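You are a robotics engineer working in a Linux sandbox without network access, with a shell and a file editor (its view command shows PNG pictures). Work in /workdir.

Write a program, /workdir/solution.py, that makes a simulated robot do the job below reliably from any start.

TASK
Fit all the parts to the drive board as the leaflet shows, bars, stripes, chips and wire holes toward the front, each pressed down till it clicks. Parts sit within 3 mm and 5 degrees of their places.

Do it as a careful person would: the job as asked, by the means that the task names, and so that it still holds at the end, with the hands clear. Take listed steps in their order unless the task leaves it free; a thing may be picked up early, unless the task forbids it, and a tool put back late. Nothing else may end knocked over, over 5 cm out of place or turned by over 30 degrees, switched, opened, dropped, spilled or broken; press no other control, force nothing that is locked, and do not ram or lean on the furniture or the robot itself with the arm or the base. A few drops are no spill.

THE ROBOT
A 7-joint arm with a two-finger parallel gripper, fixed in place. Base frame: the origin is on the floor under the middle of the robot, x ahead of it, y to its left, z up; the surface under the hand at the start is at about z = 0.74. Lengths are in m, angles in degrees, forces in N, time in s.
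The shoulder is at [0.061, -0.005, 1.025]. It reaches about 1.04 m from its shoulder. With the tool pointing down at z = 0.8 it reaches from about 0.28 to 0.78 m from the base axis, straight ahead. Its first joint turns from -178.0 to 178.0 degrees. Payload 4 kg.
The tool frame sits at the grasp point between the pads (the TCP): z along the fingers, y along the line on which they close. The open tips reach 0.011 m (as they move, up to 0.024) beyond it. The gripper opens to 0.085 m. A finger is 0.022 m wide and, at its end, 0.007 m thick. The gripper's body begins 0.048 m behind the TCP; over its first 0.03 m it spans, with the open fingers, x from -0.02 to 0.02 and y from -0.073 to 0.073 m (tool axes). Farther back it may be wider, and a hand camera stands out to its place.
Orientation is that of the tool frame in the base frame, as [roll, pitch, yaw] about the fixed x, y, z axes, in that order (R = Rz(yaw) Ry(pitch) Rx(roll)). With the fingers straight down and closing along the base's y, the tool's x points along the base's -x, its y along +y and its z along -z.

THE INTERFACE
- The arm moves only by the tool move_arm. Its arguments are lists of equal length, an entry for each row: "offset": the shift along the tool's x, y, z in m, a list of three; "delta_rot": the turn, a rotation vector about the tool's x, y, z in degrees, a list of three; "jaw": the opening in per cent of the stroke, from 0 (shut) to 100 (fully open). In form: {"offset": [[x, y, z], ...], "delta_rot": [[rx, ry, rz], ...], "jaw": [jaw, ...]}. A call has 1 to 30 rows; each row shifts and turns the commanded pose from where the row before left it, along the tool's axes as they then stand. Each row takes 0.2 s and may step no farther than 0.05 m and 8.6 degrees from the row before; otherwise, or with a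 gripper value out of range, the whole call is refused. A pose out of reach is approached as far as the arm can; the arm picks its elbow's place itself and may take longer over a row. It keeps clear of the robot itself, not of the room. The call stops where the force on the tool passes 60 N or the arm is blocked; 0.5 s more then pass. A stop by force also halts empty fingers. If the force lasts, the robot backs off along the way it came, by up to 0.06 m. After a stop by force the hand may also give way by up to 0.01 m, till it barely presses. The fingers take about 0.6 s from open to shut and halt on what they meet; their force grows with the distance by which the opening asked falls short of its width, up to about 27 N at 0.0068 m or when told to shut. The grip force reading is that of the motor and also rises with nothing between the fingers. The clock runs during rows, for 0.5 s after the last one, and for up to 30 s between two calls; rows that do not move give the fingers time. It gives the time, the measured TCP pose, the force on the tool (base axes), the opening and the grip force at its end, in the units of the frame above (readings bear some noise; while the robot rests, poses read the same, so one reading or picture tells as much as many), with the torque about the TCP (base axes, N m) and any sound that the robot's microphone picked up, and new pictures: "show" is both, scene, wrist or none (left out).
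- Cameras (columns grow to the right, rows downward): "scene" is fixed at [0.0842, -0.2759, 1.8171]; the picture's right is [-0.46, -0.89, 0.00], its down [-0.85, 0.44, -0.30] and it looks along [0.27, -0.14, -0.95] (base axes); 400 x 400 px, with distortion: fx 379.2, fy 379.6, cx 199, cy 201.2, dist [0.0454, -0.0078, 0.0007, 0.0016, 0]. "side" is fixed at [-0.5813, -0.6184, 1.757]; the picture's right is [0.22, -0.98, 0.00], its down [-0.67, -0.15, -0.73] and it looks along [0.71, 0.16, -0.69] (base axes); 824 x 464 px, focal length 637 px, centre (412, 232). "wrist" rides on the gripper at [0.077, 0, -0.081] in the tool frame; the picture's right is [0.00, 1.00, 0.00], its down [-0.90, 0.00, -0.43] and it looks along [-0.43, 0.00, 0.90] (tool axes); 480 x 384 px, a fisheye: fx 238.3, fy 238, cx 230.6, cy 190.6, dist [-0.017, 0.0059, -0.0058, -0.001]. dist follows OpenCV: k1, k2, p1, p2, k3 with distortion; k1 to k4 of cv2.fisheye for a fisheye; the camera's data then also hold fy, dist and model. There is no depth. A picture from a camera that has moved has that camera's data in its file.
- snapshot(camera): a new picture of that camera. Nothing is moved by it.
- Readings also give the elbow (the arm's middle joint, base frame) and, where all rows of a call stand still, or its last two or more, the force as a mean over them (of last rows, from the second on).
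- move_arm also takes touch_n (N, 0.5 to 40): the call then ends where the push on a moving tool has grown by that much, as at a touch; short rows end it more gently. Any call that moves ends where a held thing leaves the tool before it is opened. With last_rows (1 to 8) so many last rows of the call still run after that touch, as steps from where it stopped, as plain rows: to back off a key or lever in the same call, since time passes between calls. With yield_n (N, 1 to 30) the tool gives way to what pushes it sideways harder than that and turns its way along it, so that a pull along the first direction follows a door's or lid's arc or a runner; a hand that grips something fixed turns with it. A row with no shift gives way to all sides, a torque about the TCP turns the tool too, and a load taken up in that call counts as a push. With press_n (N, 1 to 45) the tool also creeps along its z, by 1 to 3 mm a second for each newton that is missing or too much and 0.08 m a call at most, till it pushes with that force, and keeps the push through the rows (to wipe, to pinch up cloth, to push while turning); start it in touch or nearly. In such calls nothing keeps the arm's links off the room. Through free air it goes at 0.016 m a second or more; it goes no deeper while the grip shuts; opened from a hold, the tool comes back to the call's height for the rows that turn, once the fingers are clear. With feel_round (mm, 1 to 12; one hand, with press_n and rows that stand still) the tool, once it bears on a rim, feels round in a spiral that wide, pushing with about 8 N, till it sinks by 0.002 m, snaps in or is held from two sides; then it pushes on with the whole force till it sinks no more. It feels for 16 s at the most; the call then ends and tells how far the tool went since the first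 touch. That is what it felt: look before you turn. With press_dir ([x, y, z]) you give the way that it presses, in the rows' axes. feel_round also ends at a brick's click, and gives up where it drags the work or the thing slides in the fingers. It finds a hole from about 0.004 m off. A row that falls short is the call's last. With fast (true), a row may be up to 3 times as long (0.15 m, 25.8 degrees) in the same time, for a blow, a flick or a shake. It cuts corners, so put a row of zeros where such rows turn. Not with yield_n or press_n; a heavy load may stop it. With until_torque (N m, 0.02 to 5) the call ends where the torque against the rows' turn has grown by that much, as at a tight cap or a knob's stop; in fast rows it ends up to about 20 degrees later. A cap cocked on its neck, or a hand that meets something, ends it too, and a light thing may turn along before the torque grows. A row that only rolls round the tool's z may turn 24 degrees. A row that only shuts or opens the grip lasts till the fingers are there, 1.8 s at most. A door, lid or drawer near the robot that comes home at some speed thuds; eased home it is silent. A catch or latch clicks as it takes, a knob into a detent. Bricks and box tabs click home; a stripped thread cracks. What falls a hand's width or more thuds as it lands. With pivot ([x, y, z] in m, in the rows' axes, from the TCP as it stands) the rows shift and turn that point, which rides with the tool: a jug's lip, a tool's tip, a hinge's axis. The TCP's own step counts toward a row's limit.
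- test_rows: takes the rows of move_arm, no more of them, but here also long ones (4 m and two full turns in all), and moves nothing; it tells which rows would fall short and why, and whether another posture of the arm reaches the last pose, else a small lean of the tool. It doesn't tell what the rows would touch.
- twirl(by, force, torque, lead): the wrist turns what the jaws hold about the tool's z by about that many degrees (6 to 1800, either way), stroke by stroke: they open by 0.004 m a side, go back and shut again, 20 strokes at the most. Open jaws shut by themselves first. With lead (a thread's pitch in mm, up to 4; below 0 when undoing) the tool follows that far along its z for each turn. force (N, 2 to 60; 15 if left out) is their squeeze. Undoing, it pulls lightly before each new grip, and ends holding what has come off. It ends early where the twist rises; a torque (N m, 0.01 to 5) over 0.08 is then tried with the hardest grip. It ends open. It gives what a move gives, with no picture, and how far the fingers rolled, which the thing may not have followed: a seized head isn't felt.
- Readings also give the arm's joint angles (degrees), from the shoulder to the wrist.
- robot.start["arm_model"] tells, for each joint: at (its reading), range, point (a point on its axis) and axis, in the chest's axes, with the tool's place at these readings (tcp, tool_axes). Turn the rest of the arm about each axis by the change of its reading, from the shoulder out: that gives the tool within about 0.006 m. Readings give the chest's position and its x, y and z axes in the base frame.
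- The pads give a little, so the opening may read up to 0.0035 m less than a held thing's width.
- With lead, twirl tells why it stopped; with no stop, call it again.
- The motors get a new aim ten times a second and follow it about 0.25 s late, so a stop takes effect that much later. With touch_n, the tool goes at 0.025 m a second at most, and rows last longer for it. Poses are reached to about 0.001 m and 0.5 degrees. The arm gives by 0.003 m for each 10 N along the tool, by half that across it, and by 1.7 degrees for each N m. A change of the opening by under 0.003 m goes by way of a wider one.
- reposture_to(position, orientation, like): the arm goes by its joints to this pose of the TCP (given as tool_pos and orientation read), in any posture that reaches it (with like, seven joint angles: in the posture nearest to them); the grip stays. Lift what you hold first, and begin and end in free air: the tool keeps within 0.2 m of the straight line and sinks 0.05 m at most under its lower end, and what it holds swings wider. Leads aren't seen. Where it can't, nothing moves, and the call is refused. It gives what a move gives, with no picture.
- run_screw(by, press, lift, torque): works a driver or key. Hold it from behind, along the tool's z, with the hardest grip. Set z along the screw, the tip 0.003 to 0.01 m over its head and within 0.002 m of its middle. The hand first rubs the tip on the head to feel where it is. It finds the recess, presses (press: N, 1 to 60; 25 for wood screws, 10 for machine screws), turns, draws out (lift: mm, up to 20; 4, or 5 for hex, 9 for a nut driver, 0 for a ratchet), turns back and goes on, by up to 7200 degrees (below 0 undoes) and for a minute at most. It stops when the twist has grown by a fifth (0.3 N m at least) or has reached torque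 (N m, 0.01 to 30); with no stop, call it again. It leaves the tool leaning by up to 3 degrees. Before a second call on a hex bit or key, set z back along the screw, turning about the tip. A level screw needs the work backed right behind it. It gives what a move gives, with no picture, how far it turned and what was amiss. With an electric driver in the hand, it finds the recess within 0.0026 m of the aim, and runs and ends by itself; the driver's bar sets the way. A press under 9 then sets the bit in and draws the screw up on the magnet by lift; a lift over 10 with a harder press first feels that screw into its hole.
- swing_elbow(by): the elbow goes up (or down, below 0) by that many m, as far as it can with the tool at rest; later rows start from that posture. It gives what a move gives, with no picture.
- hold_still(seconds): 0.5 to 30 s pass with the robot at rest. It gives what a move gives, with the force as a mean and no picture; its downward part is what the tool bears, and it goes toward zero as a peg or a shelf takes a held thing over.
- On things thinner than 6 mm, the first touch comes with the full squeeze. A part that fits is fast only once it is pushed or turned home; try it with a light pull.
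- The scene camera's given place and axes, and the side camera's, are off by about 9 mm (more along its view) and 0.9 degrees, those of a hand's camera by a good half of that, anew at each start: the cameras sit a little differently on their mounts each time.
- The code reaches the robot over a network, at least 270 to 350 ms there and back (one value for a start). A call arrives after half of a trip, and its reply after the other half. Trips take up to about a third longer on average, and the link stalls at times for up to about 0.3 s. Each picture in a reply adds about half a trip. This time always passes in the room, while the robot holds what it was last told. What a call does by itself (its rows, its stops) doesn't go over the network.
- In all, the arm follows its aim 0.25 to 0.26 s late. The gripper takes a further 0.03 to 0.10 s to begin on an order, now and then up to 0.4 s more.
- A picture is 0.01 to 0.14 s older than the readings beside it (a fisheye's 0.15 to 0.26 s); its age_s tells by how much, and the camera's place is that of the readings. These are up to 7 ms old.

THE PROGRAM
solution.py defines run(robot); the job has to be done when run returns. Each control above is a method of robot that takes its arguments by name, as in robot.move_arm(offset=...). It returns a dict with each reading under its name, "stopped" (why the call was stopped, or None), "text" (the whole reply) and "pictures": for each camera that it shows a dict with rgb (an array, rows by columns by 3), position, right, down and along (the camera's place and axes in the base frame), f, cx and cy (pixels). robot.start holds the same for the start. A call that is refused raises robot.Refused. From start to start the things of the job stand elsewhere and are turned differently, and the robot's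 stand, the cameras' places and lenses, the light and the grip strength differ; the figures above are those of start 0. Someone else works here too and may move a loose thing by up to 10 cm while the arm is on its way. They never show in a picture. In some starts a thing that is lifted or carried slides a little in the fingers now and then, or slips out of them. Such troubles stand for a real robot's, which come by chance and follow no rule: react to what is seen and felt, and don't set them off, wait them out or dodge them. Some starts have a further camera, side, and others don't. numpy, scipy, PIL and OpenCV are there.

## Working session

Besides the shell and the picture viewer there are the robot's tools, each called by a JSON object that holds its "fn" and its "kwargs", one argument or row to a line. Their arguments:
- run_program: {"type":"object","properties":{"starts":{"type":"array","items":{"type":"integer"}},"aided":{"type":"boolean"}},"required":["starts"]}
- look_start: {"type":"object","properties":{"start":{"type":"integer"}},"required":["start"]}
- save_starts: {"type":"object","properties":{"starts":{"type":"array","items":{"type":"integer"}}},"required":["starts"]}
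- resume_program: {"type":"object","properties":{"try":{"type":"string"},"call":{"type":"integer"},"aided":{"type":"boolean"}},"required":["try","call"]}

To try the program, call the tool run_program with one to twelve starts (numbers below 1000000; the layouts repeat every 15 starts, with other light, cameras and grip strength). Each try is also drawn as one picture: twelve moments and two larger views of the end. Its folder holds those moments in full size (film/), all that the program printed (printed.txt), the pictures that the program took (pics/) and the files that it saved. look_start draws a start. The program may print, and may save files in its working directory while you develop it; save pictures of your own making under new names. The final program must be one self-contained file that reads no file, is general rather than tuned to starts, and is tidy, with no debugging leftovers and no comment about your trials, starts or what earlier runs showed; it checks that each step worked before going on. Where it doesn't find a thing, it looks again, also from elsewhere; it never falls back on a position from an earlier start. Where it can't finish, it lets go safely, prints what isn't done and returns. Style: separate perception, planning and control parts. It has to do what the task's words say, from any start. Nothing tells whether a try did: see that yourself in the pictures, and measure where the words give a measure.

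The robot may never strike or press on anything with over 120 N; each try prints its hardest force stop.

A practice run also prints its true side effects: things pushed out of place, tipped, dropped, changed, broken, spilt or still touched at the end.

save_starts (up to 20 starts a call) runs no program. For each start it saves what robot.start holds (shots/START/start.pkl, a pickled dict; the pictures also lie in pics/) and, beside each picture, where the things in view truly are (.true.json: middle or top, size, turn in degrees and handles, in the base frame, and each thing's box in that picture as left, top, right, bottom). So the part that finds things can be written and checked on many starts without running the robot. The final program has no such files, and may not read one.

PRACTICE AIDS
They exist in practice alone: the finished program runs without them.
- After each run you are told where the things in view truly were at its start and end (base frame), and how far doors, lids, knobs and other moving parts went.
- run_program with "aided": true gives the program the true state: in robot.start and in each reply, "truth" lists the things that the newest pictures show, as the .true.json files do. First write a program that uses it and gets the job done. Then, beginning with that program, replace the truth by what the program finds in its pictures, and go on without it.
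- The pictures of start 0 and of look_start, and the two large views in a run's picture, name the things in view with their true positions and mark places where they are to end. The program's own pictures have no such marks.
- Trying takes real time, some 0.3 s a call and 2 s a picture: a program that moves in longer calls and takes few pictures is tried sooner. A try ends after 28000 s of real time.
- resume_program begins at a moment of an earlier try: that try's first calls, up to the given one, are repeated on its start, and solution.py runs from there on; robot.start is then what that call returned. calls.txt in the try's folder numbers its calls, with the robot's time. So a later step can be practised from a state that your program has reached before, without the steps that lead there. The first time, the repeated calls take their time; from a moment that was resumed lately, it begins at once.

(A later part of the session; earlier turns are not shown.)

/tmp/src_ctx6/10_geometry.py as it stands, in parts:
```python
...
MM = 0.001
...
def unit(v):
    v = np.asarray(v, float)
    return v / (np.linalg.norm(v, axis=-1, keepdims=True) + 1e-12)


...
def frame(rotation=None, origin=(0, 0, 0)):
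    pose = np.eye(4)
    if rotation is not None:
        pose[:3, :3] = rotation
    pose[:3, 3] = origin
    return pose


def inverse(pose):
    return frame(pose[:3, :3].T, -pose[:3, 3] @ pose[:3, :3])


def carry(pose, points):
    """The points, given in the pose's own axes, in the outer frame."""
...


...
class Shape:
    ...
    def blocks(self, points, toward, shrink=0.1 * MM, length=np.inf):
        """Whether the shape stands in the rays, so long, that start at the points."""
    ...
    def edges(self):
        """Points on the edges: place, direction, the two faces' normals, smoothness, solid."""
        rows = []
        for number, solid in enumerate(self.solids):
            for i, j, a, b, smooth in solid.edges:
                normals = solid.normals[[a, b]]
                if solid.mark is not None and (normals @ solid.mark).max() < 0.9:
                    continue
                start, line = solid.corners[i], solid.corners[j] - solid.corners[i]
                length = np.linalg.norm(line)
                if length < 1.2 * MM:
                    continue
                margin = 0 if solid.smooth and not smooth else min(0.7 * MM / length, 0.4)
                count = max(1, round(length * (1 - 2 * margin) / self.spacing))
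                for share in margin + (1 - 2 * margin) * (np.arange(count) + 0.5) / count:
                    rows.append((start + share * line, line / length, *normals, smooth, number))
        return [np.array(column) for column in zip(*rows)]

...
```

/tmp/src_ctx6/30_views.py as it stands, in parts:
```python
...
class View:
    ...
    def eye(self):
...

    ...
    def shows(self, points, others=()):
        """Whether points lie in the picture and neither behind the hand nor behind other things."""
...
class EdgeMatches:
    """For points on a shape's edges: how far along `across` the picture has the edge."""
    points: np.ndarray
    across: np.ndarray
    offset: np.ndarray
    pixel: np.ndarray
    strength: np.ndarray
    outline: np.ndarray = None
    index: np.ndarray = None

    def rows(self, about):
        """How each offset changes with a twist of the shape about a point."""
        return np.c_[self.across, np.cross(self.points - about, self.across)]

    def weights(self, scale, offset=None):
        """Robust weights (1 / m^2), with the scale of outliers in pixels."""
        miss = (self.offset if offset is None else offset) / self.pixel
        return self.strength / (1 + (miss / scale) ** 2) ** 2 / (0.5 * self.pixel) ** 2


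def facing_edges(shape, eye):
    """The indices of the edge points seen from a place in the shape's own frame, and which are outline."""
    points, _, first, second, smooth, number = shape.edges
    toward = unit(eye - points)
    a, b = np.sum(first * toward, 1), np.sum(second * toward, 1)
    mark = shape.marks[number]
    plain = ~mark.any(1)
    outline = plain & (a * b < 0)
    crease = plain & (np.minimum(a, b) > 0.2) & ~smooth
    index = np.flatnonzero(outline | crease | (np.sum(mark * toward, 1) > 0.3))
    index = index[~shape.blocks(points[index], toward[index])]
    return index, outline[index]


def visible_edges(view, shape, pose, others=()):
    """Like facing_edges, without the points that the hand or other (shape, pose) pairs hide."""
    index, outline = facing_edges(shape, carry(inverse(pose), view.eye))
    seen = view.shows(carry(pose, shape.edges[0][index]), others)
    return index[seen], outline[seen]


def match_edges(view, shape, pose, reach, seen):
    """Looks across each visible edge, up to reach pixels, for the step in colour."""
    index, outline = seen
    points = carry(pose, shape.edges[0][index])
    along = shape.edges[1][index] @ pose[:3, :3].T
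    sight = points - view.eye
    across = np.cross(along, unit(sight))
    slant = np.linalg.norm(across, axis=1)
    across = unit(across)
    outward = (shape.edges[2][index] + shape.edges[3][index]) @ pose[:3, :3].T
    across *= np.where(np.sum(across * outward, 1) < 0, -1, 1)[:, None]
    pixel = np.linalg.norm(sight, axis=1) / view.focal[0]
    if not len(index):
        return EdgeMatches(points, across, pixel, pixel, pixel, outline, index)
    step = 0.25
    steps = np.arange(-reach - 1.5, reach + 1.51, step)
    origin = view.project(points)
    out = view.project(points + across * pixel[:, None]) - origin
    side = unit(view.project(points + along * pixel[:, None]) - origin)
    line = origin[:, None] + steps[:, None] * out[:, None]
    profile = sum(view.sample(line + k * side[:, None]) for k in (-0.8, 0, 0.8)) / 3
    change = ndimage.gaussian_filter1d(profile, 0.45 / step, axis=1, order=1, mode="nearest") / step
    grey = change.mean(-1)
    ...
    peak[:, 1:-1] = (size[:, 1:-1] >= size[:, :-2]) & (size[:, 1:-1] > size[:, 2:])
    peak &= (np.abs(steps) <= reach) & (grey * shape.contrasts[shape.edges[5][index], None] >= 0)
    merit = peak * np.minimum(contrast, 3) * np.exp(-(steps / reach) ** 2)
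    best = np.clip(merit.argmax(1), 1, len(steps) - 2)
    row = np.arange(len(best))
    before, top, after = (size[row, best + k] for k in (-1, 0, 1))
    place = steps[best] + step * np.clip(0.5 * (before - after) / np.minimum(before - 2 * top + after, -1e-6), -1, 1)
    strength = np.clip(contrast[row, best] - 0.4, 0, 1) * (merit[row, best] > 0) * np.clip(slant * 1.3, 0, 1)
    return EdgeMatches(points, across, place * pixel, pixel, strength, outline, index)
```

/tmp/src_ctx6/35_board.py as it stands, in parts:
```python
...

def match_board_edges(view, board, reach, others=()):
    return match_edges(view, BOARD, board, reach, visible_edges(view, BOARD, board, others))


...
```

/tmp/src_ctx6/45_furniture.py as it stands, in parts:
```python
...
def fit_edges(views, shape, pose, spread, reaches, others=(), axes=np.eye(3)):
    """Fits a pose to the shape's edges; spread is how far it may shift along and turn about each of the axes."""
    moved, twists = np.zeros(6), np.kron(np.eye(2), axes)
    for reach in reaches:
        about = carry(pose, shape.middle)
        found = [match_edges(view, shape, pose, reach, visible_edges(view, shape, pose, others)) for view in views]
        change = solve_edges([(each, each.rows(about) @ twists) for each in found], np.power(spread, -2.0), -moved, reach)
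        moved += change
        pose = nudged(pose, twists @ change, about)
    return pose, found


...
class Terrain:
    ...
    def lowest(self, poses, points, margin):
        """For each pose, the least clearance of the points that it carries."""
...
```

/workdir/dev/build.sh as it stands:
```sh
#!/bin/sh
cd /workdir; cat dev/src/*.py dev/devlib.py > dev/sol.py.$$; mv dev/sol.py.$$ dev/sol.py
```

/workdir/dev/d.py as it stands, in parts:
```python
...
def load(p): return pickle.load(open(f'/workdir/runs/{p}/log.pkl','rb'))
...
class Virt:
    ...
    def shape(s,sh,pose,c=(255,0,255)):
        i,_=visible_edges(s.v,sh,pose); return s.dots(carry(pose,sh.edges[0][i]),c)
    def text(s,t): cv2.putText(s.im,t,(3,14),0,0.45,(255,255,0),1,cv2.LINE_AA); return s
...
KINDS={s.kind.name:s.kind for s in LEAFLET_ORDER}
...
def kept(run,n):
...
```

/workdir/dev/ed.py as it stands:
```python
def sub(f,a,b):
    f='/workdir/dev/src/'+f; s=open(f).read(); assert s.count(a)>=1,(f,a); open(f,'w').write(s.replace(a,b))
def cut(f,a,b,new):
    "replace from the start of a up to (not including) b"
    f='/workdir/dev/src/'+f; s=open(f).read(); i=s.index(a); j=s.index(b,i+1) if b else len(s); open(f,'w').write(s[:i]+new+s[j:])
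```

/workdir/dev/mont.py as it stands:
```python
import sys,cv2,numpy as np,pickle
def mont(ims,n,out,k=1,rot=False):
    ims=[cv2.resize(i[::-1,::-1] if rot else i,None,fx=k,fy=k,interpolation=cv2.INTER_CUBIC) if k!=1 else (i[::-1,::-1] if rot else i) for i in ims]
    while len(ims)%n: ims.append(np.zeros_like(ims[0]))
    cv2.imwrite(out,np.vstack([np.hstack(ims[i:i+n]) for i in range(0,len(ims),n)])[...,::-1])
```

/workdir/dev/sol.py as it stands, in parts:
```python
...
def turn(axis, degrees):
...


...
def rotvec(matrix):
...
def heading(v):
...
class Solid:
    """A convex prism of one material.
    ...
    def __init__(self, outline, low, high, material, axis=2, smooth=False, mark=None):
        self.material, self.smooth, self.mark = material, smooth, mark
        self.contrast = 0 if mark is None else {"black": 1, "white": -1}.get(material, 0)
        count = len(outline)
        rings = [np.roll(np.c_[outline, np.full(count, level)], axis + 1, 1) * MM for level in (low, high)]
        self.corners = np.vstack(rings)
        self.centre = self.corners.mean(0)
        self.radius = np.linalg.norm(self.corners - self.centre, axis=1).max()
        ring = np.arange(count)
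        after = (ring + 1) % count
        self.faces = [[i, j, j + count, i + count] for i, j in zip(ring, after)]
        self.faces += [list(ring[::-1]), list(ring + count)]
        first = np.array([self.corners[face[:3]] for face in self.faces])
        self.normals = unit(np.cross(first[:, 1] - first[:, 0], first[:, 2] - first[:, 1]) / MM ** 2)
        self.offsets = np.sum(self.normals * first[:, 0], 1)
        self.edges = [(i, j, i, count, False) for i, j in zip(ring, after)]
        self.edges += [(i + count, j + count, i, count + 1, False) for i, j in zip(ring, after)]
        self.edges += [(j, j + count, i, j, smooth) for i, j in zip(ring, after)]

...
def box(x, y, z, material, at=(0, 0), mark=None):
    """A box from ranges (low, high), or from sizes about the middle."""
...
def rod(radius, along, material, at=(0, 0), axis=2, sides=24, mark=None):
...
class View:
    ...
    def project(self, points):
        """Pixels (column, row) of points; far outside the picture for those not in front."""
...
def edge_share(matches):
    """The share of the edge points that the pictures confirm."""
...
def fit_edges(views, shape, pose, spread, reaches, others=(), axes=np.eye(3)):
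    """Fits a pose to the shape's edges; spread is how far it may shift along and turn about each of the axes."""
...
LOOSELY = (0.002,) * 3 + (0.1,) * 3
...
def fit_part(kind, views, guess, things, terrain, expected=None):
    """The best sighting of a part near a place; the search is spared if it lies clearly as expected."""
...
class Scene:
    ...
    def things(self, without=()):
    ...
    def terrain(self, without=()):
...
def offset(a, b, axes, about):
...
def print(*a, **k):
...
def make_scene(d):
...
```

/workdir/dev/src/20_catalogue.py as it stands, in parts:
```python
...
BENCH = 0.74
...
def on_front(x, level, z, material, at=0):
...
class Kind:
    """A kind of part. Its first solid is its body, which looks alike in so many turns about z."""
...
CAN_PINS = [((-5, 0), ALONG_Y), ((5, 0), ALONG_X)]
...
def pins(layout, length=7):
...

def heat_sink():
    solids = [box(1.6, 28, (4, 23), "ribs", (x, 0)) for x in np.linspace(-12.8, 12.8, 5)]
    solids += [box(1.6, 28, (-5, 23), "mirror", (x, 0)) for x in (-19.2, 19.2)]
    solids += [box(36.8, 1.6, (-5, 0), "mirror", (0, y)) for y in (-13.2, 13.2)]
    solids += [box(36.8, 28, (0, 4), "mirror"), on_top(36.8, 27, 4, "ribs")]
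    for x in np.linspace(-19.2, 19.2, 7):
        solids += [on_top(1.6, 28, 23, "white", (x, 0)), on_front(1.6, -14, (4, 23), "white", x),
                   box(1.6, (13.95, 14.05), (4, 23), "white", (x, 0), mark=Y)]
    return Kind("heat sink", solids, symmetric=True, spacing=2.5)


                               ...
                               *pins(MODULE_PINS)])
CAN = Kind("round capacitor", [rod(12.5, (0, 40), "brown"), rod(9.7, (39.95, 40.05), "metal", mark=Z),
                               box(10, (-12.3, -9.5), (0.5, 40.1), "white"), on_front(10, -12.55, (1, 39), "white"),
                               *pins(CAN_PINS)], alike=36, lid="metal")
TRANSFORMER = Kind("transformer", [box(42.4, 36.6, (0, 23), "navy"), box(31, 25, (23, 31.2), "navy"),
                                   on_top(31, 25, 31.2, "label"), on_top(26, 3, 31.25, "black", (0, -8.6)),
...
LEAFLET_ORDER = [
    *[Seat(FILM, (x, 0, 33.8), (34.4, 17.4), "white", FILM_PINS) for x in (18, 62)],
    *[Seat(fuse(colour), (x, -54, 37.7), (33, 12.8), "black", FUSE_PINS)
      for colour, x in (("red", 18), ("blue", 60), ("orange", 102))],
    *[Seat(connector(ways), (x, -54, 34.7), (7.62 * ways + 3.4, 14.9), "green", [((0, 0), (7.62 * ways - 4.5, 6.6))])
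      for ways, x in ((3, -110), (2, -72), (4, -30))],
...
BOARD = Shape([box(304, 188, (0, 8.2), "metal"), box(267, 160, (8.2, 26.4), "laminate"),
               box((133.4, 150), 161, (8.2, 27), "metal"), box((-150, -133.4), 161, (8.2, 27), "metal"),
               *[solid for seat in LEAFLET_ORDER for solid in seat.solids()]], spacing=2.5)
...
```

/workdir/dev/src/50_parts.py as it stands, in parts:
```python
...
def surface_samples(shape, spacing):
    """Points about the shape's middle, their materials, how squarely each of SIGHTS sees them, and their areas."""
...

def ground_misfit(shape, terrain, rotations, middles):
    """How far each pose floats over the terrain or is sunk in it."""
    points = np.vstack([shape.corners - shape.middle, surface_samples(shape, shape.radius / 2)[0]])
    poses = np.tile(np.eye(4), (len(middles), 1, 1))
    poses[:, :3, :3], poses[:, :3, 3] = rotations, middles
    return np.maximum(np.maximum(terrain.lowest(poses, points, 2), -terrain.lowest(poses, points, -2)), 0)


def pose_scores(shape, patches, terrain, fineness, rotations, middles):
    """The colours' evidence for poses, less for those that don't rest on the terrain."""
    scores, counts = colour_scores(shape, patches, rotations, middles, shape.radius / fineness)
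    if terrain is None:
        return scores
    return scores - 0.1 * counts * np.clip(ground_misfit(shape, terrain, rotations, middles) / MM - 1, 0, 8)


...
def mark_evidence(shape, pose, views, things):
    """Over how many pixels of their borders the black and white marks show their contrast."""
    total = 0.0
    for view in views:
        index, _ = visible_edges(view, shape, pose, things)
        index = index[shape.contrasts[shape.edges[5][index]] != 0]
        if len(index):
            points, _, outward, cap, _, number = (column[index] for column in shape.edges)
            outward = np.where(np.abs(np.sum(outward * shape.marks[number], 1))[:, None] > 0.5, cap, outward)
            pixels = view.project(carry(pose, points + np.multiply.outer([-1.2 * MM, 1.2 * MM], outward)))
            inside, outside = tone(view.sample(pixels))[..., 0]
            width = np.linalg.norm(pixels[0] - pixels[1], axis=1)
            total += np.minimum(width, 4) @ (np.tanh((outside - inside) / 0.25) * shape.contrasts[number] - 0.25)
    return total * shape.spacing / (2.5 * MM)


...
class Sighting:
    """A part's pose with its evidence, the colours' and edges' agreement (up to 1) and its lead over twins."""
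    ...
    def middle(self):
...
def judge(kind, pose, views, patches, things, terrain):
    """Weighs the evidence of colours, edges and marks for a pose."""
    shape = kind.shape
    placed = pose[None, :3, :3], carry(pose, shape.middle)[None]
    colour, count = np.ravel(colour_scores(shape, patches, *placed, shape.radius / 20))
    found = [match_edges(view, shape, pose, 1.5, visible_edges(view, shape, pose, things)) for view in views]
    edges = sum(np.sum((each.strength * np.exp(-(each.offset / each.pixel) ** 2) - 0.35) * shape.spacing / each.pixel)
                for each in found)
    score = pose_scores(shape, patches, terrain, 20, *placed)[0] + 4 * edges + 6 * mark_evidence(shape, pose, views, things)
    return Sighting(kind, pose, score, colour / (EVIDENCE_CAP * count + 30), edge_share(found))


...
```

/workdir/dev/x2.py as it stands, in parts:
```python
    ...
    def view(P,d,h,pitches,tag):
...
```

```bash
cd /workdir/dev && python3 - <<'E'
from ed import *
# pivots of round outlines
sub('10_geometry.py','''        """Points on the edges: place, direction, the two faces' normals, smoothness, solid."""''',
'''        """Points on the edges: place, direction, the two faces' normals, smoothness, solid, and what they move with.

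        The outline of a rod moves with its axis, however the rod turns about it.
        """''')
sub('10_geometry.py','''                    rows.append((start + share * line, line / length, *normals, smooth, number))''',
'''                    point = start + share * line
                    anchor = solid.centre + (share - 0.5) * line if smooth else point
                    rows.append((point, line / length, *normals, smooth, number, anchor))''')
sub('30_views.py','''    points, _, first, second, smooth, number = shape.edges''','''    points, _, first, second, smooth, number, _ = shape.edges''')
sub('30_views.py','''    if not len(index):
        return EdgeMatches(points, across, pixel, pixel, pixel, outline, index)
''','''    if not len(index):
        return EdgeMatches(points, across, pixel, pixel, pixel)
''')
sub('30_views.py','''    return EdgeMatches(points, across, place * pixel, pixel, strength, outline, index)''','''    return EdgeMatches(carry(pose, shape.edges[6][index]), across, place * pixel, pixel, strength)''')
sub('30_views.py','''    outline: np.ndarray = None
    index: np.ndarray = None
''','')
cut('30_views.py','def facing_edges','    points = carry(pose, shape.edges[0][index])\n    along','''def facing_edges(shape, eye):
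    """The indices of the edge points that are seen from a place in the shape's own frame."""
    points, _, first, second, smooth, number, _ = shape.edges
    toward = unit(eye - points)
    a, b = np.sum(first * toward, 1), np.sum(second * toward, 1)
    mark = shape.marks[number]
    outline, crease = a * b < 0, (np.minimum(a, b) > 0.2) & ~smooth
    index = np.flatnonzero(np.where(mark.any(1), np.sum(mark * toward, 1) > 0.3, outline | crease))
    return index[~shape.blocks(points[index], toward[index])]


def visible_edges(view, shape, pose, others):
    """Like facing_edges, without the points that the hand or other (shape, pose) pairs hide."""
    index = facing_edges(shape, carry(inverse(pose), view.eye))
    return index[view.shows(carry(pose, shape.edges[0][index]), others)]


def match_edges(view, shape, pose, reach, others=()):
    """Looks across each visible edge, up to reach pixels, for the step in colour."""
    index = visible_edges(view, shape, pose, others)
''')
sub('35_board.py','''def match_board_edges(view, board, reach, others=()):
    return match_edges(view, BOARD, board, reach, visible_edges(view, BOARD, board, others))''','''def match_board_edges(view, board, reach):
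    return match_edges(view, BOARD, board, reach)''')
sub('45_furniture.py','match_edges(view, shape, pose, reach, visible_edges(view, shape, pose, others))','match_edges(view, shape, pose, reach, others)')
sub('50_parts.py','match_edges(view, shape, pose, 1.5, visible_edges(view, shape, pose, things))','match_edges(view, shape, pose, 1.5, things)')
sub('50_parts.py','index, _ = visible_edges(view, shape, pose, things)','index = visible_edges(view, shape, pose, things)')
sub('50_parts.py','points, _, outward, cap, _, number = (','points, _, outward, cap, _, number, _ = (')
# pins may be sunk
cut('50_parts.py','def ground_misfit','def pose_scores','''def ground_misfit(shape, terrain, rotations, middles):
    """How far each pose floats over the terrain or is sunk in it; pins may stick in anything but the bench."""
    points = np.vstack([shape.corners - shape.middle, surface_samples(shape, shape.radius / 2)[0]])
    body = points[points[:, 2] + shape.middle[2] > -0.1 * MM]
    poses = np.tile(np.eye(4), (len(middles), 1, 1))
    poses[:, :3, :3], poses[:, :3, 3] = rotations, middles
    under_bench = BENCH - middles[:, 2] - (rotations[:, 2] @ points.T).min(1)
    return np.maximum.reduce([terrain.lowest(poses, points, 2), -terrain.lowest(poses, body, -2), under_bench]).clip(0)


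''')
E
sed -i 's/i,_=visible_edges(s.v,sh,pose)/i=visible_edges(s.v,sh,pose,())/' d.py
cat v2.py; grep -n "see round" ../runs/014_start{8,9,11}/trace.txt | cut -c1-190 | sed 's/..\/runs\/014_//' | head -70
```

```text
from d import *
# crops round a named loose/held part with overlay of the state's pose
run=sys.argv[1]; name=sys.argv[2]; half=float(sys.argv[3])*MM; ns=eval(sys.argv[4]); over=len(sys.argv)>5
ims=[]
for n in ns:
    v=kept(run,n); sc=v.scene
    if sc['load'] and sc['load'][0].startswith(name): k,p=KINDS[sc['load'][0]],v.tool@sc['load'][1]
    else:
        c=[(KINDS[a],b) for a,b in sc['loose'] if a.startswith(name)]
        if not c: continue
        k,p=min(c,key=lambda e:np.linalg.norm(v.project(e[1][:3,3])-v.centre))
    w=Virt(v,carry(p,k.shape.middle),half,256).text('v%d'%n)
    if over: w.shape(k.shape,p)
    ims.append(w.im)
mont(ims,5,'/workdir/v/a.png'); print(len(ims))
start8/trace.txt:360:2361.9 c1263 v213 see round capacitor 1 at [-191. -137.   24.] tilt 0 flat col 0.55 edge 0.61 top 6514 front 784 moved [ 0.   0.3 -0.5][-0.   0.   1.2]
start8/trace.txt:361:2369.8 c1267 v214 see round capacitor 2 at [-191. -137.   24.] tilt 0 flat col 0.55 edge 0.56 top 12838 front 2259 moved [ 0.4 -0.4  0.1][ 0.  -0.   2.1]
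start8/trace.txt:362:2384.0 c1272 v215 see round capacitor 3 at [-191. -137.   24.] tilt 0 flat col 0.60 edge 0.56 top 18651 front 2240 moved [0.  0.1 0.1][-0. -0. -0.]
start8/trace.txt:363:2394.5 c1276 v216 see round capacitor 4 at [-191. -137.   24.] tilt 0 flat col 0.59 edge 0.58 top 23398 front 2931 moved [-0.   0.1  0.1][ 0.  -0.  -0.5]
start8/trace.txt:364:2406.9 c1280 v217 see round capacitor 5 at [-191. -137.   24.] tilt 0 flat col 0.57 edge 0.58 top 22350 front 3939 moved [-0.1 -0.2  0. ][-0.   0.  -6.3]
start8/trace.txt:366:2423.4 c1285 v218 see round capacitor 6 at [-191. -137.   24.] tilt 0 flat col 0.57 edge 0.70 top 21308 front 1310 moved [0.  0.2 0.1][ 0.  -0.  -0.9]
start8/trace.txt:376:2475.2 c1313 v220 see round capacitor 1 at [ 5. 46. 57.] tilt 25 col 0.29 edge 0.40 top 4568 front 565 moved [-8.1  4.1  4.7][13.1 20.3 24.2]
start8/trace.txt:377:2484.1 c1317 v221 see round capacitor 1 at [-5. 54. 56.] tilt 11 col -0.05 edge 0.48 top 2614 front 656 moved [12.9  0.9 -1.5][ -14.8   -7.2 -113.4]
start8/trace.txt:380:2515.6 c1333 v225 see round capacitor 1 at [ 166. -145.   23.] tilt 2 col 0.46 edge 0.55 top 6780 front 2151 moved [-0.6  0.5 -0.9][0.4 1.9 0.1]
start8/trace.txt:381:2524.0 c1337 v226 see round capacitor 2 at [ 165. -144.   24.] tilt 0 flat col 0.53 edge 0.55 top 13411 front 2023 moved [ 1.3 -0.1  0.8][-0.4 -1.9 -0.1]
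start8/trace.txt:382:2533.2 c1341 v227 see round capacitor 3 at [ 165. -144.   24.] tilt 0 flat col 0.55 edge 0.52 top 18242 front 2271 moved [0.2 0.2 0. ][-0.  0. -1.]
start8/trace.txt:383:2549.3 c1346 v228 see round capacitor 4 at [ 165. -144.   24.] tilt 0 flat col 0.58 edge 0.55 top 23956 front 3141 moved [-0.  -0.1  0. ][ 0. -0. -0.]
start8/trace.txt:384:2563.1 c1350 v229 see round capacitor 5 at [ 165. -144.   24.] tilt 0 flat col 0.57 edge 0.56 top 22142 front 4505 moved [-0.1 -0.   0.1][-0. -0. -2.]
start8/trace.txt:386:2579.2 c1355 v230 see round capacitor 6 at [ 165. -144.   24.] tilt 0 flat col 0.56 edge 0.60 top 19577 front 5175 moved [ 0.1 -0.  -0. ][-0.   0.  -0.2]
start8/trace.txt:396:2624.5 c1377 v232 see round capacitor 1 at [-246. -367.   23.] tilt 37 col 0.12 edge 0.16 top 3180 front 7 moved [-11.8  -5.1  -0.6][ -39.7   31.2 -144.6]
start8/trace.txt:401:2737.5 c1443 v246 see round capacitor 1 at [-18. 107.  11.] tilt 90 col 0.84 edge 0.68 top 254 front 104 moved [-0.7  0.3 -1.8][8.7 8.  0.2]
start8/trace.txt:402:2746.6 c1447 v247 see round capacitor 2 at [-18. 108.  12.] tilt 90 flat col 0.70 edge 0.70 top 847 front 1128 moved [ 1.1 -1.   1.8][ 2.4  2.2 -0.3]
start8/trace.txt:404:2764.2 c1452 v248 see round capacitor 3 at [-18. 108.  13.] tilt 90 flat col 0.72 edge 0.68 top 1108 front 1160 moved [-0.1 -0.1  0.1][-0.   0.   0.1]
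start8/trace.txt:409:2800.2 c1473 v249 see round capacitor 1 at [ 358. -264.   12.] tilt 90 flat col 0.83 edge 0.61 top 65 front 164 moved [-6.3 -3.1 -0.3][-35.  151.8  90.3]
start8/trace.txt:410:2807.2 c1477 v250 see round capacitor 2 at [ 358. -263.   12.] tilt 90 flat col 0.61 edge 0.56 top 191 front 204 moved [ 0.1 -0.1 -0. ][43.7 10.5  0.6]
start8/trace.txt:411:2816.8 c1481 v251 see round capacitor 3 at [ 353. -260.   12.] tilt 90 flat col 0.65 edge 0.66 top 606 front 571 moved [6.4 1.8 0.1][ -0.   -0.  179.5]
start8/trace.txt:413:2831.8 c1486 v252 see round capacitor 1 at [ 352. -260.   12.] tilt 90 col 0.03 edge 0.71 top 332 front 59 moved [ 1.1  0.2 -0.1][56.4 13.5 -0.3]
start8/trace.txt:416:2861.1 c1503 v256 see round capacitor 1 at [ 358. -263.   12.] tilt 90 flat col 0.83 edge 0.62 top 30 front 56 moved [-6.2 -1.9  0.4][-40.5 173.   24.1]
start8/trace.txt:417:2868.3 c1507 v257 see round capacitor 2 at [ 352. -260.   12.] tilt 90 flat col 0.61 edge 0.63 top 67 front 347 moved [6.7 1.8 0.1][-25.  106.6 142.6]
start8/trace.txt:418:2878.2 c1511 v258 see round capacitor 3 at [ 353. -260.   12.] tilt 90 flat col 0.64 edge 0.64 top 396 front 370 moved [-0.1  0.   0.1][ 0.  -0.   0.1]
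start8/trace.txt:420:2893.5 c1516 v259 see round capacitor 4 at [ 353. -260.   12.] tilt 90 flat col 0.67 edge 0.62 top 493 front 493 moved [-0.  0. -0.][-0.  0.  0.]
start8/trace.txt:426:2933.9 c1538 v261 see round capacitor 1 at [-350.  -45.   35.] tilt 0 flat col 0.70 edge 0.66 top 3357 front 239 moved [ 0.1 -1.4  0. ][ 0.  -0.1 79.9]
start8/trace.txt:427:2940.2 c1542 v262 see round capacitor 2 at [-350.  -45.   35.] tilt 0 flat col 0.54 edge 0.67 top 7533 front 1620 moved [0.  0.2 0.1][-0.   0.  -1.7]
start8/trace.txt:429:2949.6 c1547 v263 see round capacitor 3 at [-350.  -45.   35.] tilt 0 flat col 0.58 edge 0.67 top 10470 front 1636 moved [-0.   0.1 -0.1][ 0.  -0.   1.5]
start9/trace.txt:298:1770.3 c913 v136 see round capacitor 1 at [-181.  -22.   21.] tilt 115 col 0.81 edge 0.67 top 510 front 838 moved [-3.6  4.7  1.6][-129.8 -114.4   37. ]
start9/trace.txt:299:1778.4 c917 v137 see round capacitor 2 at [-176.  -18.   18.] tilt 68 col 0.72 edge 0.64 top 2498 front 825 moved [ 4.4 -4.8 -3. ][141.5 106.2  -3.1]
start9/trace.txt:301:1792.4 c922 v138 see round capacitor 3 at [-175.  -18.   17.] tilt 69 col 0.69 edge 0.67 top 2583 front 1693 moved [-0.2 -0.4 -0.5][-6.2  7.3  3.8]
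start9/trace.txt:303:1801.9 c927 v139 see round capacitor 1 at [-175.  -17.   18.] tilt 91 col 0.85 edge 0.53 top 1496 front 318 moved [ 0.4 -0.1  0.2][-17.8 -12.8  -0.6]
start9/trace.txt:304:1810.8 c931 v140 see round capacitor 1 at [-175.  -18.   17.] tilt 68 col 0.73 edge 0.70 top 2648 front 424 moved [-0.2 -0.8 -1. ][19.  13.   1.5]
start9/trace.txt:305:1819.8 c935 v141 see round capacitor 2 at [-175.  -18.   18.] tilt 68 col 0.80 edge 0.60 top 3459 front 1141 moved [-0.1  0.7  1.4][-3.8  4.1  0.9]
start9/trace.txt:306:1829.7 c939 v142 see round capacitor 3 at [-175.  -18.   18.] tilt 68 col 0.72 edge 0.59 top 4230 front 2633 moved [-0.1  0.2  0.2][ 1.  -0.4 -1.4]
start9/trace.txt:307:1847.3 c944 v143 see round capacitor 4 at [-176.  -18.   18.] tilt 67 col 0.67 edge 0.67 top 4794 front 2476 moved [ 0.2  0.5 -0.5][-5.   7.   5.3]
start9/trace.txt:309:1861.9 c949 v144 see round capacitor 5 at [-176.  -18.   18.] tilt 68 col 0.59 edge 0.69 top 5041 front 2931 moved [-0.1  0.1 -0.1][-0.5  0.2  0.1]
start9/trace.txt:319:1906.4 c971 v146 see round capacitor 1 at [177.  84.  15.] tilt 76 col 0.48 edge 0.65 top 762 front 3919 moved [-0.9  0.2 -0.4][1.  2.2 0.7]
start9/trace.txt:320:1915.4 c975 v147 see round capacitor 2 at [177.  84.  16.] tilt 74 col 0.46 edge 0.68 top 2711 front 7553 moved [-0.   0.1  1. ][ 1.3 -0.8 -0.4]
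start9/trace.txt:322:1933.2 c980 v148 see round capacitor 3 at [177.  84.  16.] tilt 75 col 0.42 edge 0.57 top 4355 front 9089 moved [-0.1 -0.  -0.4][-1.   1.   0.3]
start9/trace.txt:329:1991.0 c1006 v150 see round capacitor 1 at [-352.  -47.   35.] tilt 0 flat col 0.56 edge 0.63 top 4918 front 373 moved [-0.2  0.3 -0.8][-0.   0.  -1.2]
start9/trace.txt:330:1999.0 c1010 v151 see round capacitor 2 at [-352.  -47.   35.] tilt 0 flat col 0.42 edge 0.60 top 7683 front 1389 moved [-0.1  0.1  0.1][ 0.  -0.  -6.6]
start9/trace.txt:332:2012.0 c1015 v152 see round capacitor 3 at [-352.  -47.   35.] tilt 0 flat col 0.49 edge 0.62 top 10870 front 2377 moved [ 0.1  0.1 -0. ][-0.   0.   1.1]
start9/trace.txt:350:2107.7 c1062 v156 see round capacitor 1 at [293.  -6.  35.] tilt 0 flat col 0.57 edge 0.58 top 3671 front 549 moved [-0.4  0.7 -0.4][ 0.1 -0.2 28.3]
start9/trace.txt:351:2116.7 c1066 v157 see round capacitor 2 at [292.  -5.  35.] tilt 0 flat col 0.54 edge 0.69 top 7135 front 339 moved [0.3 0.2 0.2][  0.   -0.  -22.6]
start9/trace.txt:353:2125.5 c1071 v158 see round capacitor 3 at [292.  -5.  35.] tilt 0 flat col 0.53 edge 0.62 top 10113 front 253 moved [ 0.   0.4 -0.1][-0.   0.   4.2]
start11/trace.txt:300:1730.5 c907 v134 see round capacitor 1 at [ 244. -120.   24.] tilt 0 flat col 0.49 edge 0.56 top 5809 front 217 moved [-0.2  0.9 -0.3][ 0.  -0.  -6.4]
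start11/trace.txt:301:1737.6 c911 v135 see round capacitor 2 at [ 244. -120.   24.] tilt 0 flat col 0.49 edge 0.60 top 14353 front 1613 moved [ 0.1 -0.2  0.1][ 0.  -0.   9.6]
start11/trace.txt:303:1747.0 c916 v136 see round capacitor 3 at [ 244. -120.   24.] tilt 0 flat col 0.51 edge 0.59 top 17953 front 1679 moved [ 0.1 -0.1 -0.1][-0.  0. -0.]
start11/trace.txt:313:1805.4 c944 v138 see round capacitor 1 at [ 6. 39. 52.] tilt 26 col 0.25 edge 0.34 top 4606 front 284 moved [-12.1  10.7  -0.5][14.8 18.6 -2.9]
start11/trace.txt:316:1836.2 c961 v142 see round capacitor 1 at [-189. -127.   23.] tilt 0 flat col 0.52 edge 0.66 top 6236 front 205 moved [ 0.3  0.5 -0.4][-0.   0.  -1.7]
start11/trace.txt:317:1844.0 c965 v143 see round capacitor 2 at [-188. -127.   24.] tilt 0 flat col 0.53 edge 0.59 top 12105 front 954 moved [-0.4 -0.3  0.2][ 0.   0.  10.9]
start11/trace.txt:318:1853.5 c969 v144 see round capacitor 3 at [-188. -126.   24.] tilt 0 flat col 0.49 edge 0.59 top 17719 front 5467 moved [ 0.2 -0.   0. ][  0.   -0.  -11.4]
start11/trace.txt:319:1864.0 c973 v145 see round capacitor 4 at [-188. -126.   24.] tilt 0 flat col 0.52 edge 0.56 top 22840 front 7266 moved [ 0.1 -0.1  0.1][-0.  0.  2.]
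start11/trace.txt:320:1881.3 c978 v146 see round capacitor 5 at [-188. -126.   24.] tilt 0 flat col 0.51 edge 0.54 top 21114 front 6965 moved [-0. -0.  0.][ 0.  -0.  -0.2]
start11/trace.txt:322:1894.7 c983 v147 see round capacitor 6 at [-189. -127.   24.] tilt 0 flat col 0.47 edge 0.61 top 19347 front 5111 moved [0.1 0.5 0.1][-0.  0. -1.]
start11/trace.txt:329:1934.7 c1008 v148 see round capacitor 1 at [-367.  -25.   31.] tilt 94 col 0.36 edge 0.71 top 1037 front 4431 moved [16.7  6.  -3.6][-39.7  84.7   3.7]
start11/trace.txt:330:1943.6 c1012 v149 see round capacitor 2 at [-366.  -26.   31.] tilt 90 col 0.36 edge 0.60 top 1532 front 7332 moved [-1.1 -0.5 -0.8][ 2.6 -2.4  0.3]
start11/trace.txt:332:1956.3 c1017 v150 see round capacitor 3 at [-366.  -26.   30.] tilt 91 col 0.34 edge 0.52 top 3077 front 9388 moved [-0.4  0.3 -0.3][1.7 1.4 0.6]
start11/trace.txt:339:2001.7 c1042 v151 see round capacitor 1 at [289. -14.  35.] tilt 0 flat col 0.69 edge 0.67 top 6051 front 620 moved [0.3 2.2 6.4][-0.  -0.1 -7.2]
start11/trace.txt:340:2009.7 c1046 v152 see round capacitor 1 at [288. -13.  34.] tilt 0 flat col 0.05 edge 0.70 top 3310 front 1438 moved [ 0.9 -0.3 -0.1][ 0.  -0.  13.2]
start11/trace.txt:343:2035.5 c1062 v156 see round capacitor 1 at [289. -14.  35.] tilt 0 flat col 0.63 edge 0.69 top 5414 front 146 moved [-0.2 -0.1  0. ][  0.   -0.  -16.8]
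start11/trace.txt:344:2043.4 c1066 v157 see round capacitor 2 at [289. -14.  35.] tilt 0 flat col 0.49 edge 0.58 top 9376 front 1592 moved [ 0.1 -0.   0.1][-0.   0.  17.1]
start11/trace.txt:345:2058.5 c1071 v158 see round capacitor 3 at [289. -14.  35.] tilt 0 flat col 0.38 edge 0.54 top 12128 front 3520 moved [ 0.2 -0.2  0.2][-0.  0. -1.]
start11/trace.txt:346:2069.1 c1075 v159 see round capacitor 4 at [289. -14.  35.] tilt 0 flat col 0.43 edge 0.55 top 16219 front 4238 moved [ 0.   0.  -0.1][-0.   0.   0.3]
start11/trace.txt:347:2083.4 c1079 v160 see round capacitor 1 at [287. -14.  34.] tilt 1 col 0.11 edge 0.76 top 3614 front 42 moved [ 1.4  1.6 -1. ][  0.3  -0.6 -27. ]
start11/trace.txt:350:2110.3 c1095 v164 see round capacitor 1 at [289. -14.  35.] tilt 0 flat col 0.53 edge 0.52 top 4388 front 2245 moved [ 0.2 -0.1 -0.1][-0.  -0.   2.4]
start11/trace.txt:351:2123.0 c1100 v165 see round capacitor 2 at [289. -14.  35.] tilt 0 flat col 0.54 edge 0.52 top 8498 front 2959 moved [-0.1  0.   0.2][-0.   0.  -0.2]
start11/trace.txt:352:2133.6 c1104 v166 see round capacitor 3 at [289. -14.  35.] tilt 0 flat col 0.43 edge 0.59 top 11776 front 3149 moved [-0.1  0.1  0.1][ 0.  -0.   0.5]
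```

```bash
cd /workdir/dev && cat > k1.py <<'E'
from d import *
def setup(run,n):
    S=pickle.load(open(f'/workdir/runs/{run}/state00.pkl','rb')); base=make_scene(S); v=kept(run,n); sc=v.scene
    c=[(KINDS[a],b) for a,b in sc['loose'] if a==NAME[0]]
    k,p=min(c,key=lambda e:np.linalg.norm(v.project(e[1][:3,3])-v.centre))
    base.loose=[Sighting(KINDS[a],b,0,1,1) for a,b in sc['loose'] if b is not p]; base.fitted=[LEAFLET_ORDER[i] for i in sc['fitted']]
    return base,k,p
NAME=['round capacitor']
if __name__=='__main__':
  ims=[]
  for run,ns in (('014_start8',[213,214,215,216,217]),('014_start11',[142,143,144,145,146]),('014_start8',[257,258,259]),('014_start9',[146,147])):
    sc,k,p=setup(run,ns[-1]); V=[kept(run,n) for n in ns]
    for v,n in zip(V,ns):
        w=Virt(v,carry(p,k.shape.middle),0.03,300).text('v%d'%n); ims.append(w.im)
  mont(ims,5,'/workdir/v/a.png')
E
python3 k1.py 2>&1 | tail -3
```

```text
(no output)
```

View /workdir/v/a.png

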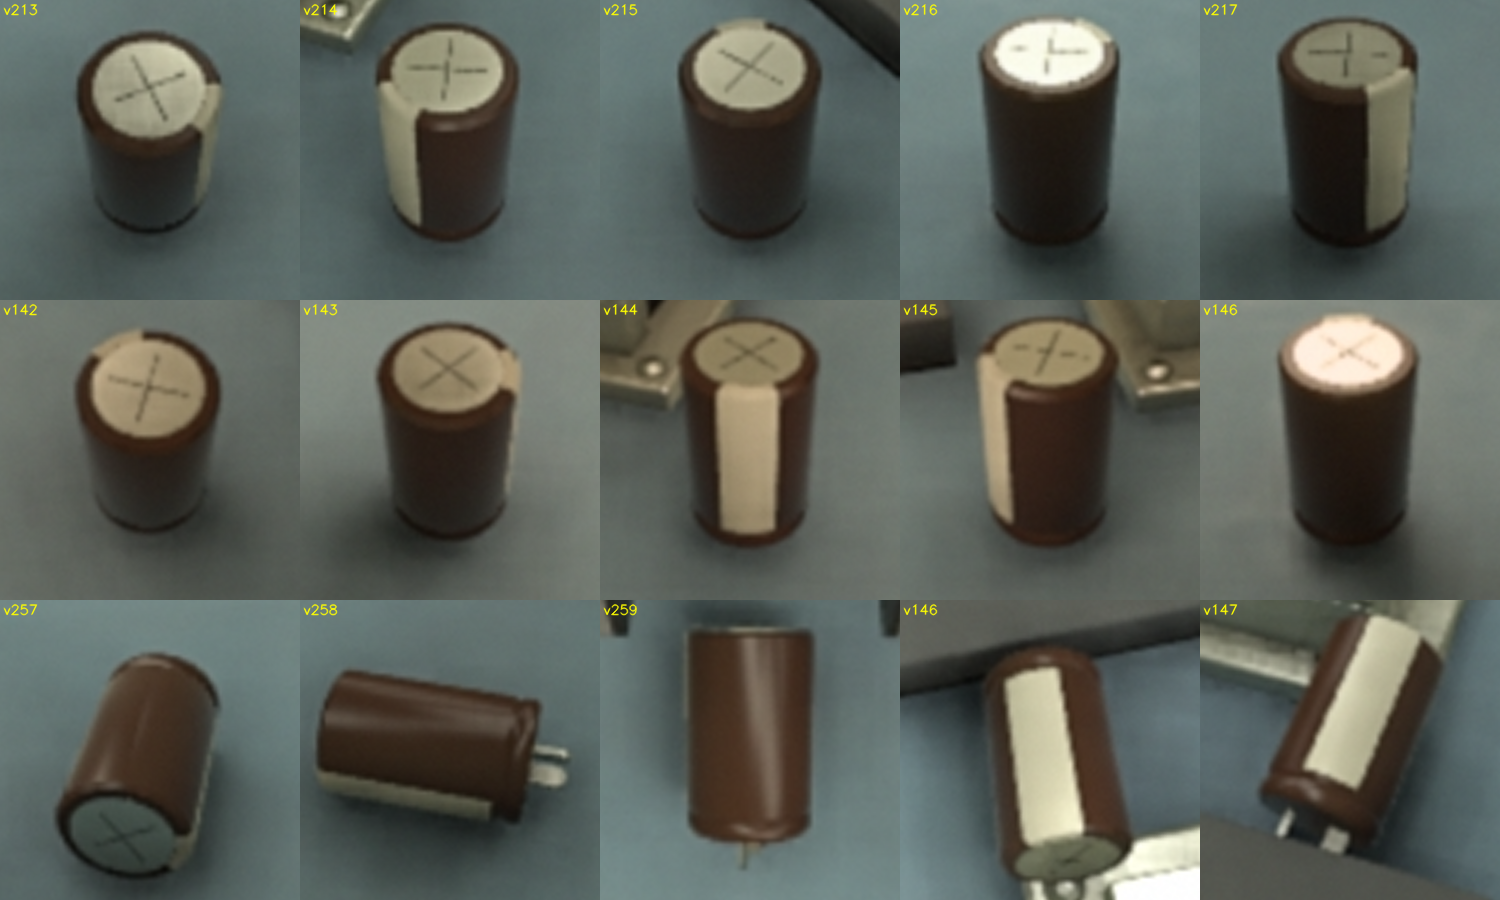

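```bash
cd /workdir/dev && python3 - <<'E'
from ed import *
sub('10_geometry.py','''        self.edges += [(j, j + count, i, j, smooth) for i, j in zip(ring, after)]''','''        self.edges += [(j, j + count, i, j, smooth or self.normals[i] @ self.normals[j] > 0.93) for i, j in zip(ring, after)]''')
sub('20_catalogue.py','''                               box(10, (-12.3, -9.5), (0.5, 40.1), "white"), on_front(10, -12.55, (1, 39), "white"),
''','''                               Solid([(-5.3, -11.45), (-1.8, -12.5), (1.8, -12.5), (5.3, -11.45), (4, -8.9), (-4, -8.9)],
                                     5, 40.1, "white"),
''')
E
cat > k2.py <<'E'
from d import *
from k1 import setup
import sol
def can(r=12.5,h=40,lid=9.7,w=5.3,z0=5,top=0.1):
    y=-np.sqrt((r+.12)**2-w*w)
    return Kind("round capacitor",[rod(r,(0,h),"brown"),rod(lid,(h-.05,h+.05),"metal",mark=Z),Solid([(-w,y),(-1.8,-r),(1.8,-r),(w,y),(4,-8.9),(-4,-8.9)],z0,h+top,"white"),*pins(CAN_PINS)],alike=36,lid='metal')
SETS=(('014_start8',[213,214,215,216,217]),('014_start8',[225,226,227,228,229]),('014_start11',[142,143,144,145,146]),('014_start11',[156,157,158,159]),('014_start9',[150,151,152]),('014_start9',[156,157,158]),('014_start8',[257,258,259]),('014_start9',[146,147]))
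D=[]
for run,ns in SETS:
    sc,k,p=setup(run,ns[-1]); D.append((sc.things(),sc.terrain(),p,[kept(run,n) for n in ns]))
def test(kind,show=False):
    sh=[]
    for th,T,p,V in D:
        pose,found=fit_edges(V,kind.shape,p,LOOSELY,(3,2,1.5,1.5),th); sh.append(edge_share(found))
        if show:
            ys=[]
            for i in range(len(V)-1):
                s=fit_part(kind,V[i:i+2],carry(p,kind.shape.middle),th,T,p@frame(turn(Z,14))); ys.append('%.0f%s(%.2f %.0f)'%(rotvec(pose[:3,:3].T@s.pose[:3,:3])[2],'f'*s.flat,s.edges,s.sure_of_front))
            print('%.2f'%sh[-1],offset(pose,p,p[:3,:3],kind.shape.middle),ys)
    return np.mean(sh)
if __name__=='__main__':
  print(test(can(),True))
  for k,vals in dict(r=(12.2,12.35,12.65),h=(39.4,39.7,40.3),lid=(9.4,10,10.3),w=(5,5.6),z0=(4,4.5,5.5)).items():
    print(k,[(v,round(test(can(**{k:v})),3)) for v in vals])
E
OMP_NUM_THREADS=1 python3 k2.py 2>&1 | tail -20 | cut -c1-220
```

```text
0.66 [-0.175 -0.041  0.432][ 0.074  0.168 -3.75 ] ['1f(0.60 4334)', '2f(0.65 2934)', '2f(0.70 527)', '-3f(0.67 2282)']
0.63 [-0.132  0.023  0.432][-0.158  0.053  0.304] ['-0f(0.58 3667)', '-15f(0.60 342)', '5f(0.55 1240)', '1f(0.70 4850)']
0.63 [ 0.011 -0.173  0.217][ 0.253  0.143 -0.52 ] ['14f(0.56 532)', '1f(0.64 6244)', '2f(0.68 7754)', '2f(0.67 2809)']
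0.67 [-0.006 -0.106 -0.009][ 0.031 -0.146 -3.632] ['-2f(0.60 2888)', '0f(0.67 6454)', '0f(0.69 2542)']
0.62 [-0.211  0.271  0.445][-0.096  0.213  5.563] ['2f(0.60 1634)', '0f(0.68 2174)']
0.65 [-0.233 -0.173  0.395][-0.143  0.372  0.448] ['0f(0.70 1135)', '1f(0.73 730)']
0.65 [-0.081 -0.134  0.232][-0.764  0.162 -0.424] ['79(0.74 789)', '75f(0.71 1148)']
0.68 [-0.209 -0.354  0.298][ 0.374 -0.033 -0.462] ['0(0.68 11993)']
0.6486711690949808
r [(12.2, np.float64(0.703)), (12.35, np.float64(0.688)), (12.65, np.float64(0.603))]
h [(39.4, np.float64(0.677)), (39.7, np.float64(0.668)), (40.3, np.float64(0.629))]
lid [(9.4, np.float64(0.621)), (10, np.float64(0.609)), (10.3, np.float64(0.58))]
w [(5, np.float64(0.635)), (5.6, np.float64(0.63))]
z0 [(4, np.float64(0.647)), (4.5, np.float64(0.648)), (5.5, np.float64(0.65))]
```

```bash
cd /workdir/dev && cat > k3.py <<'E'
from k2 import *
def can2(L=7.2,t=0.45,**k):
    c=can(r=12.3,h=39.6,**k); bar=np.array([(-L,-t),(L,-t),(L,t),(-L,t)])
    S=c.solids+[Solid(bar@turn(Z,a)[:2,:2],39.6,39.7,'black',mark=Z) for a in (45,135)]
    return Kind('round capacitor',S,alike=36,lid='metal')
print(test(can(r=12.3,h=39.6),True))
print(test(can2(),True))
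for t in (0.3,0.6): print(t,test(can2(t=t)))
E
OMP_NUM_THREADS=1 python3 k3.py 2>&1 | tail -22 | cut -c1-220
```

```text
0.73 [-0.192 -0.111  0.786][ 0.047  0.147 -4.047] ['1f(0.64 4355)', '1f(0.69 2264)', '-25f(0.72 54)', '2(0.78 2307)']
0.70 [-0.081 -0.07   0.808][-0.171 -0.016  0.016] ['-0f(0.62 3362)', '-14f(0.66 149)', '-0(0.70 1472)', '2f(0.63 5514)']
0.72 [ 0.055 -0.203  0.615][ 0.246  0.007 -0.921] ['11f(0.61 935)', '1f(0.69 6072)', '2f(0.74 7708)', '1(0.79 1922)']
0.71 [-0.169 -0.143  0.425][-0.064  0.231 -2.475] ['-5f(0.59 1373)', '0f(0.68 6212)', '0f(0.75 3223)']
0.65 [-0.366  0.216  0.812][0.032 0.412 5.065] ['1(0.69 1845)', '0(0.73 2074)']
0.72 [-0.135 -0.051  0.75 ][0.151 0.12  0.24 ] ['2f(0.66 1147)', '-0f(0.74 898)']
0.70 [-0.003  0.194  0.369][ 1.215 -0.201  1.649] ['76(0.77 344)', '73f(0.79 1102)']
0.69 [-0.588 -0.456  0.513][-0.241 -0.03   1.463] ['-0(0.71 10880)']
0.7016698713578511
0.72 [-0.207 -0.103  0.856][-0.034  0.148 -3.609] ['1f(0.65 4761)', '1(0.75 3670)', '2(0.80 1127)', '-0f(0.60 3125)']
0.70 [-0.082 -0.074  0.919][-0.199 -0.005  0.066] ['1(0.69 4599)', '1f(0.66 1279)', '-0(0.71 2199)', '1(0.76 5224)']
0.70 [ 0.058 -0.189  0.647][ 0.149  0.013 -0.914] ['2f(0.64 1269)', '0f(0.68 6274)', '2f(0.72 8324)', '1(0.73 2197)']
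0.72 [-0.185 -0.147  0.48 ][-0.13   0.188 -2.442] ['-1(0.67 4185)', '0(0.72 6879)', '0f(0.74 3945)']
0.68 [-0.353  0.189  0.939][-0.041  0.347  5.521] ['1(0.69 2736)', '0(0.72 2072)']
0.75 [-0.124 -0.033  0.819][0.132 0.145 0.49 ] ['1f(0.72 1454)', '0f(0.78 1052)']
0.72 [-0.002  0.319  0.381][  1.388  -0.103 -11.325] ['89(0.79 549)', '86f(0.79 1101)']
0.66 [-0.586 -0.556  0.6  ][-1.142 -0.07   1.408] ['0(0.67 10973)']
0.7060718597138785
0.3 0.6848143493171137
0.6 0.709918401977784
```

```bash
cd /workdir/dev && python3 - <<'E'
from ed import *
cut('20_catalogue.py','CAN = Kind(','TRANSFORMER = Kind','''CAN = round_capacitor()
''')
sub('20_catalogue.py','''def heat_sink():''','''def round_capacitor():
    stripe = Solid([(-5.3, -11.25), (-1.8, -12.3), (1.8, -12.3), (5.3, -11.25), (4, -8.9), (-4, -8.9)], 5, 40.2, "white")
    score = np.array([(-7.2, -0.55), (7.2, -0.55), (7.2, 0.55), (-7.2, 0.55)])
    cross = [Solid(score @ turn(Z, angle)[:2, :2], 40.3, 40.4, "black", mark=Z) for angle in (45, 135)]
    solids = [rod(12.3, (0, 40.1), "brown"), rod(9.7, (40.1, 40.3), "metal", mark=Z), stripe, *cross, *pins(CAN_PINS)]
    return Kind("round capacitor", solids, alike=36, lid="metal")


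def heat_sink():''')
E
cat > k3.py <<'E'
from k2 import *
print(test(CAN,True))
ims=[]
for th,T,p,V in D[-2:-1]:
    s=fit_part(CAN,V,carry(p,CAN.shape.middle),th,T)
    print(s.score,s.colour,s.edges,s.sure_of_top,s.sure_of_front,s.flat, heading((s.pose[2,0],s.pose[2,1])))
    for v in V: ims+=[Virt(v,s.middle,0.03,400).shape(CAN.shape,s.pose).im]
    for v in V: ims+=[Virt(v,s.middle,0.03,400).shape(CAN.shape,p).im]
mont(ims,3,'/workdir/v/a.png')
E
OMP_NUM_THREADS=1 python3 k3.py 2>&1 | tail -22 | cut -c1-220
```

```text
0.73 [-0.223 -0.073  0.248][ 0.038  0.209 -3.503] ['0f(0.65 4844)', '1f(0.78 3612)', '2f(0.79 1104)', '2f(0.68 3648)']
0.70 [-0.102 -0.056  0.297][-0.183  0.086  0.126] ['-1f(0.71 4544)', '1f(0.75 1519)', '0f(0.69 2216)', '1f(0.72 4954)']
0.71 [ 0.053 -0.215  0.034][ 0.019  0.022 -0.85 ] ['1f(0.73 1223)', '0f(0.73 6490)', '1f(0.71 8469)', '1f(0.71 3461)']
0.73 [-0.115 -0.14  -0.107][-0.175 -0.103 -2.529] ['-1f(0.69 4287)', '0f(0.74 7084)', '0f(0.76 4067)']
0.69 [-0.34   0.215  0.351][0.045 0.304 5.498] ['1f(0.70 2674)', '-0f(0.73 2361)']
0.75 [-0.173 -0.092  0.196][-0.054  0.286  0.596] ['0f(0.75 1709)', '0f(0.78 1177)']
0.68 [-0.031  0.139  0.191][ -0.792  -0.168 -10.047] ['87(0.76 818)', '85f(0.77 1131)']
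0.64 [-0.645 -0.137  0.32 ][ 0.174 -0.122  1.749] ['0(0.65 10640)']
0.7020556170138317
19728.39835699661 0.6200965699613523 0.7439388437214457 1217.9296097074875 1626.3496861641943 False 12.513961727117922
```

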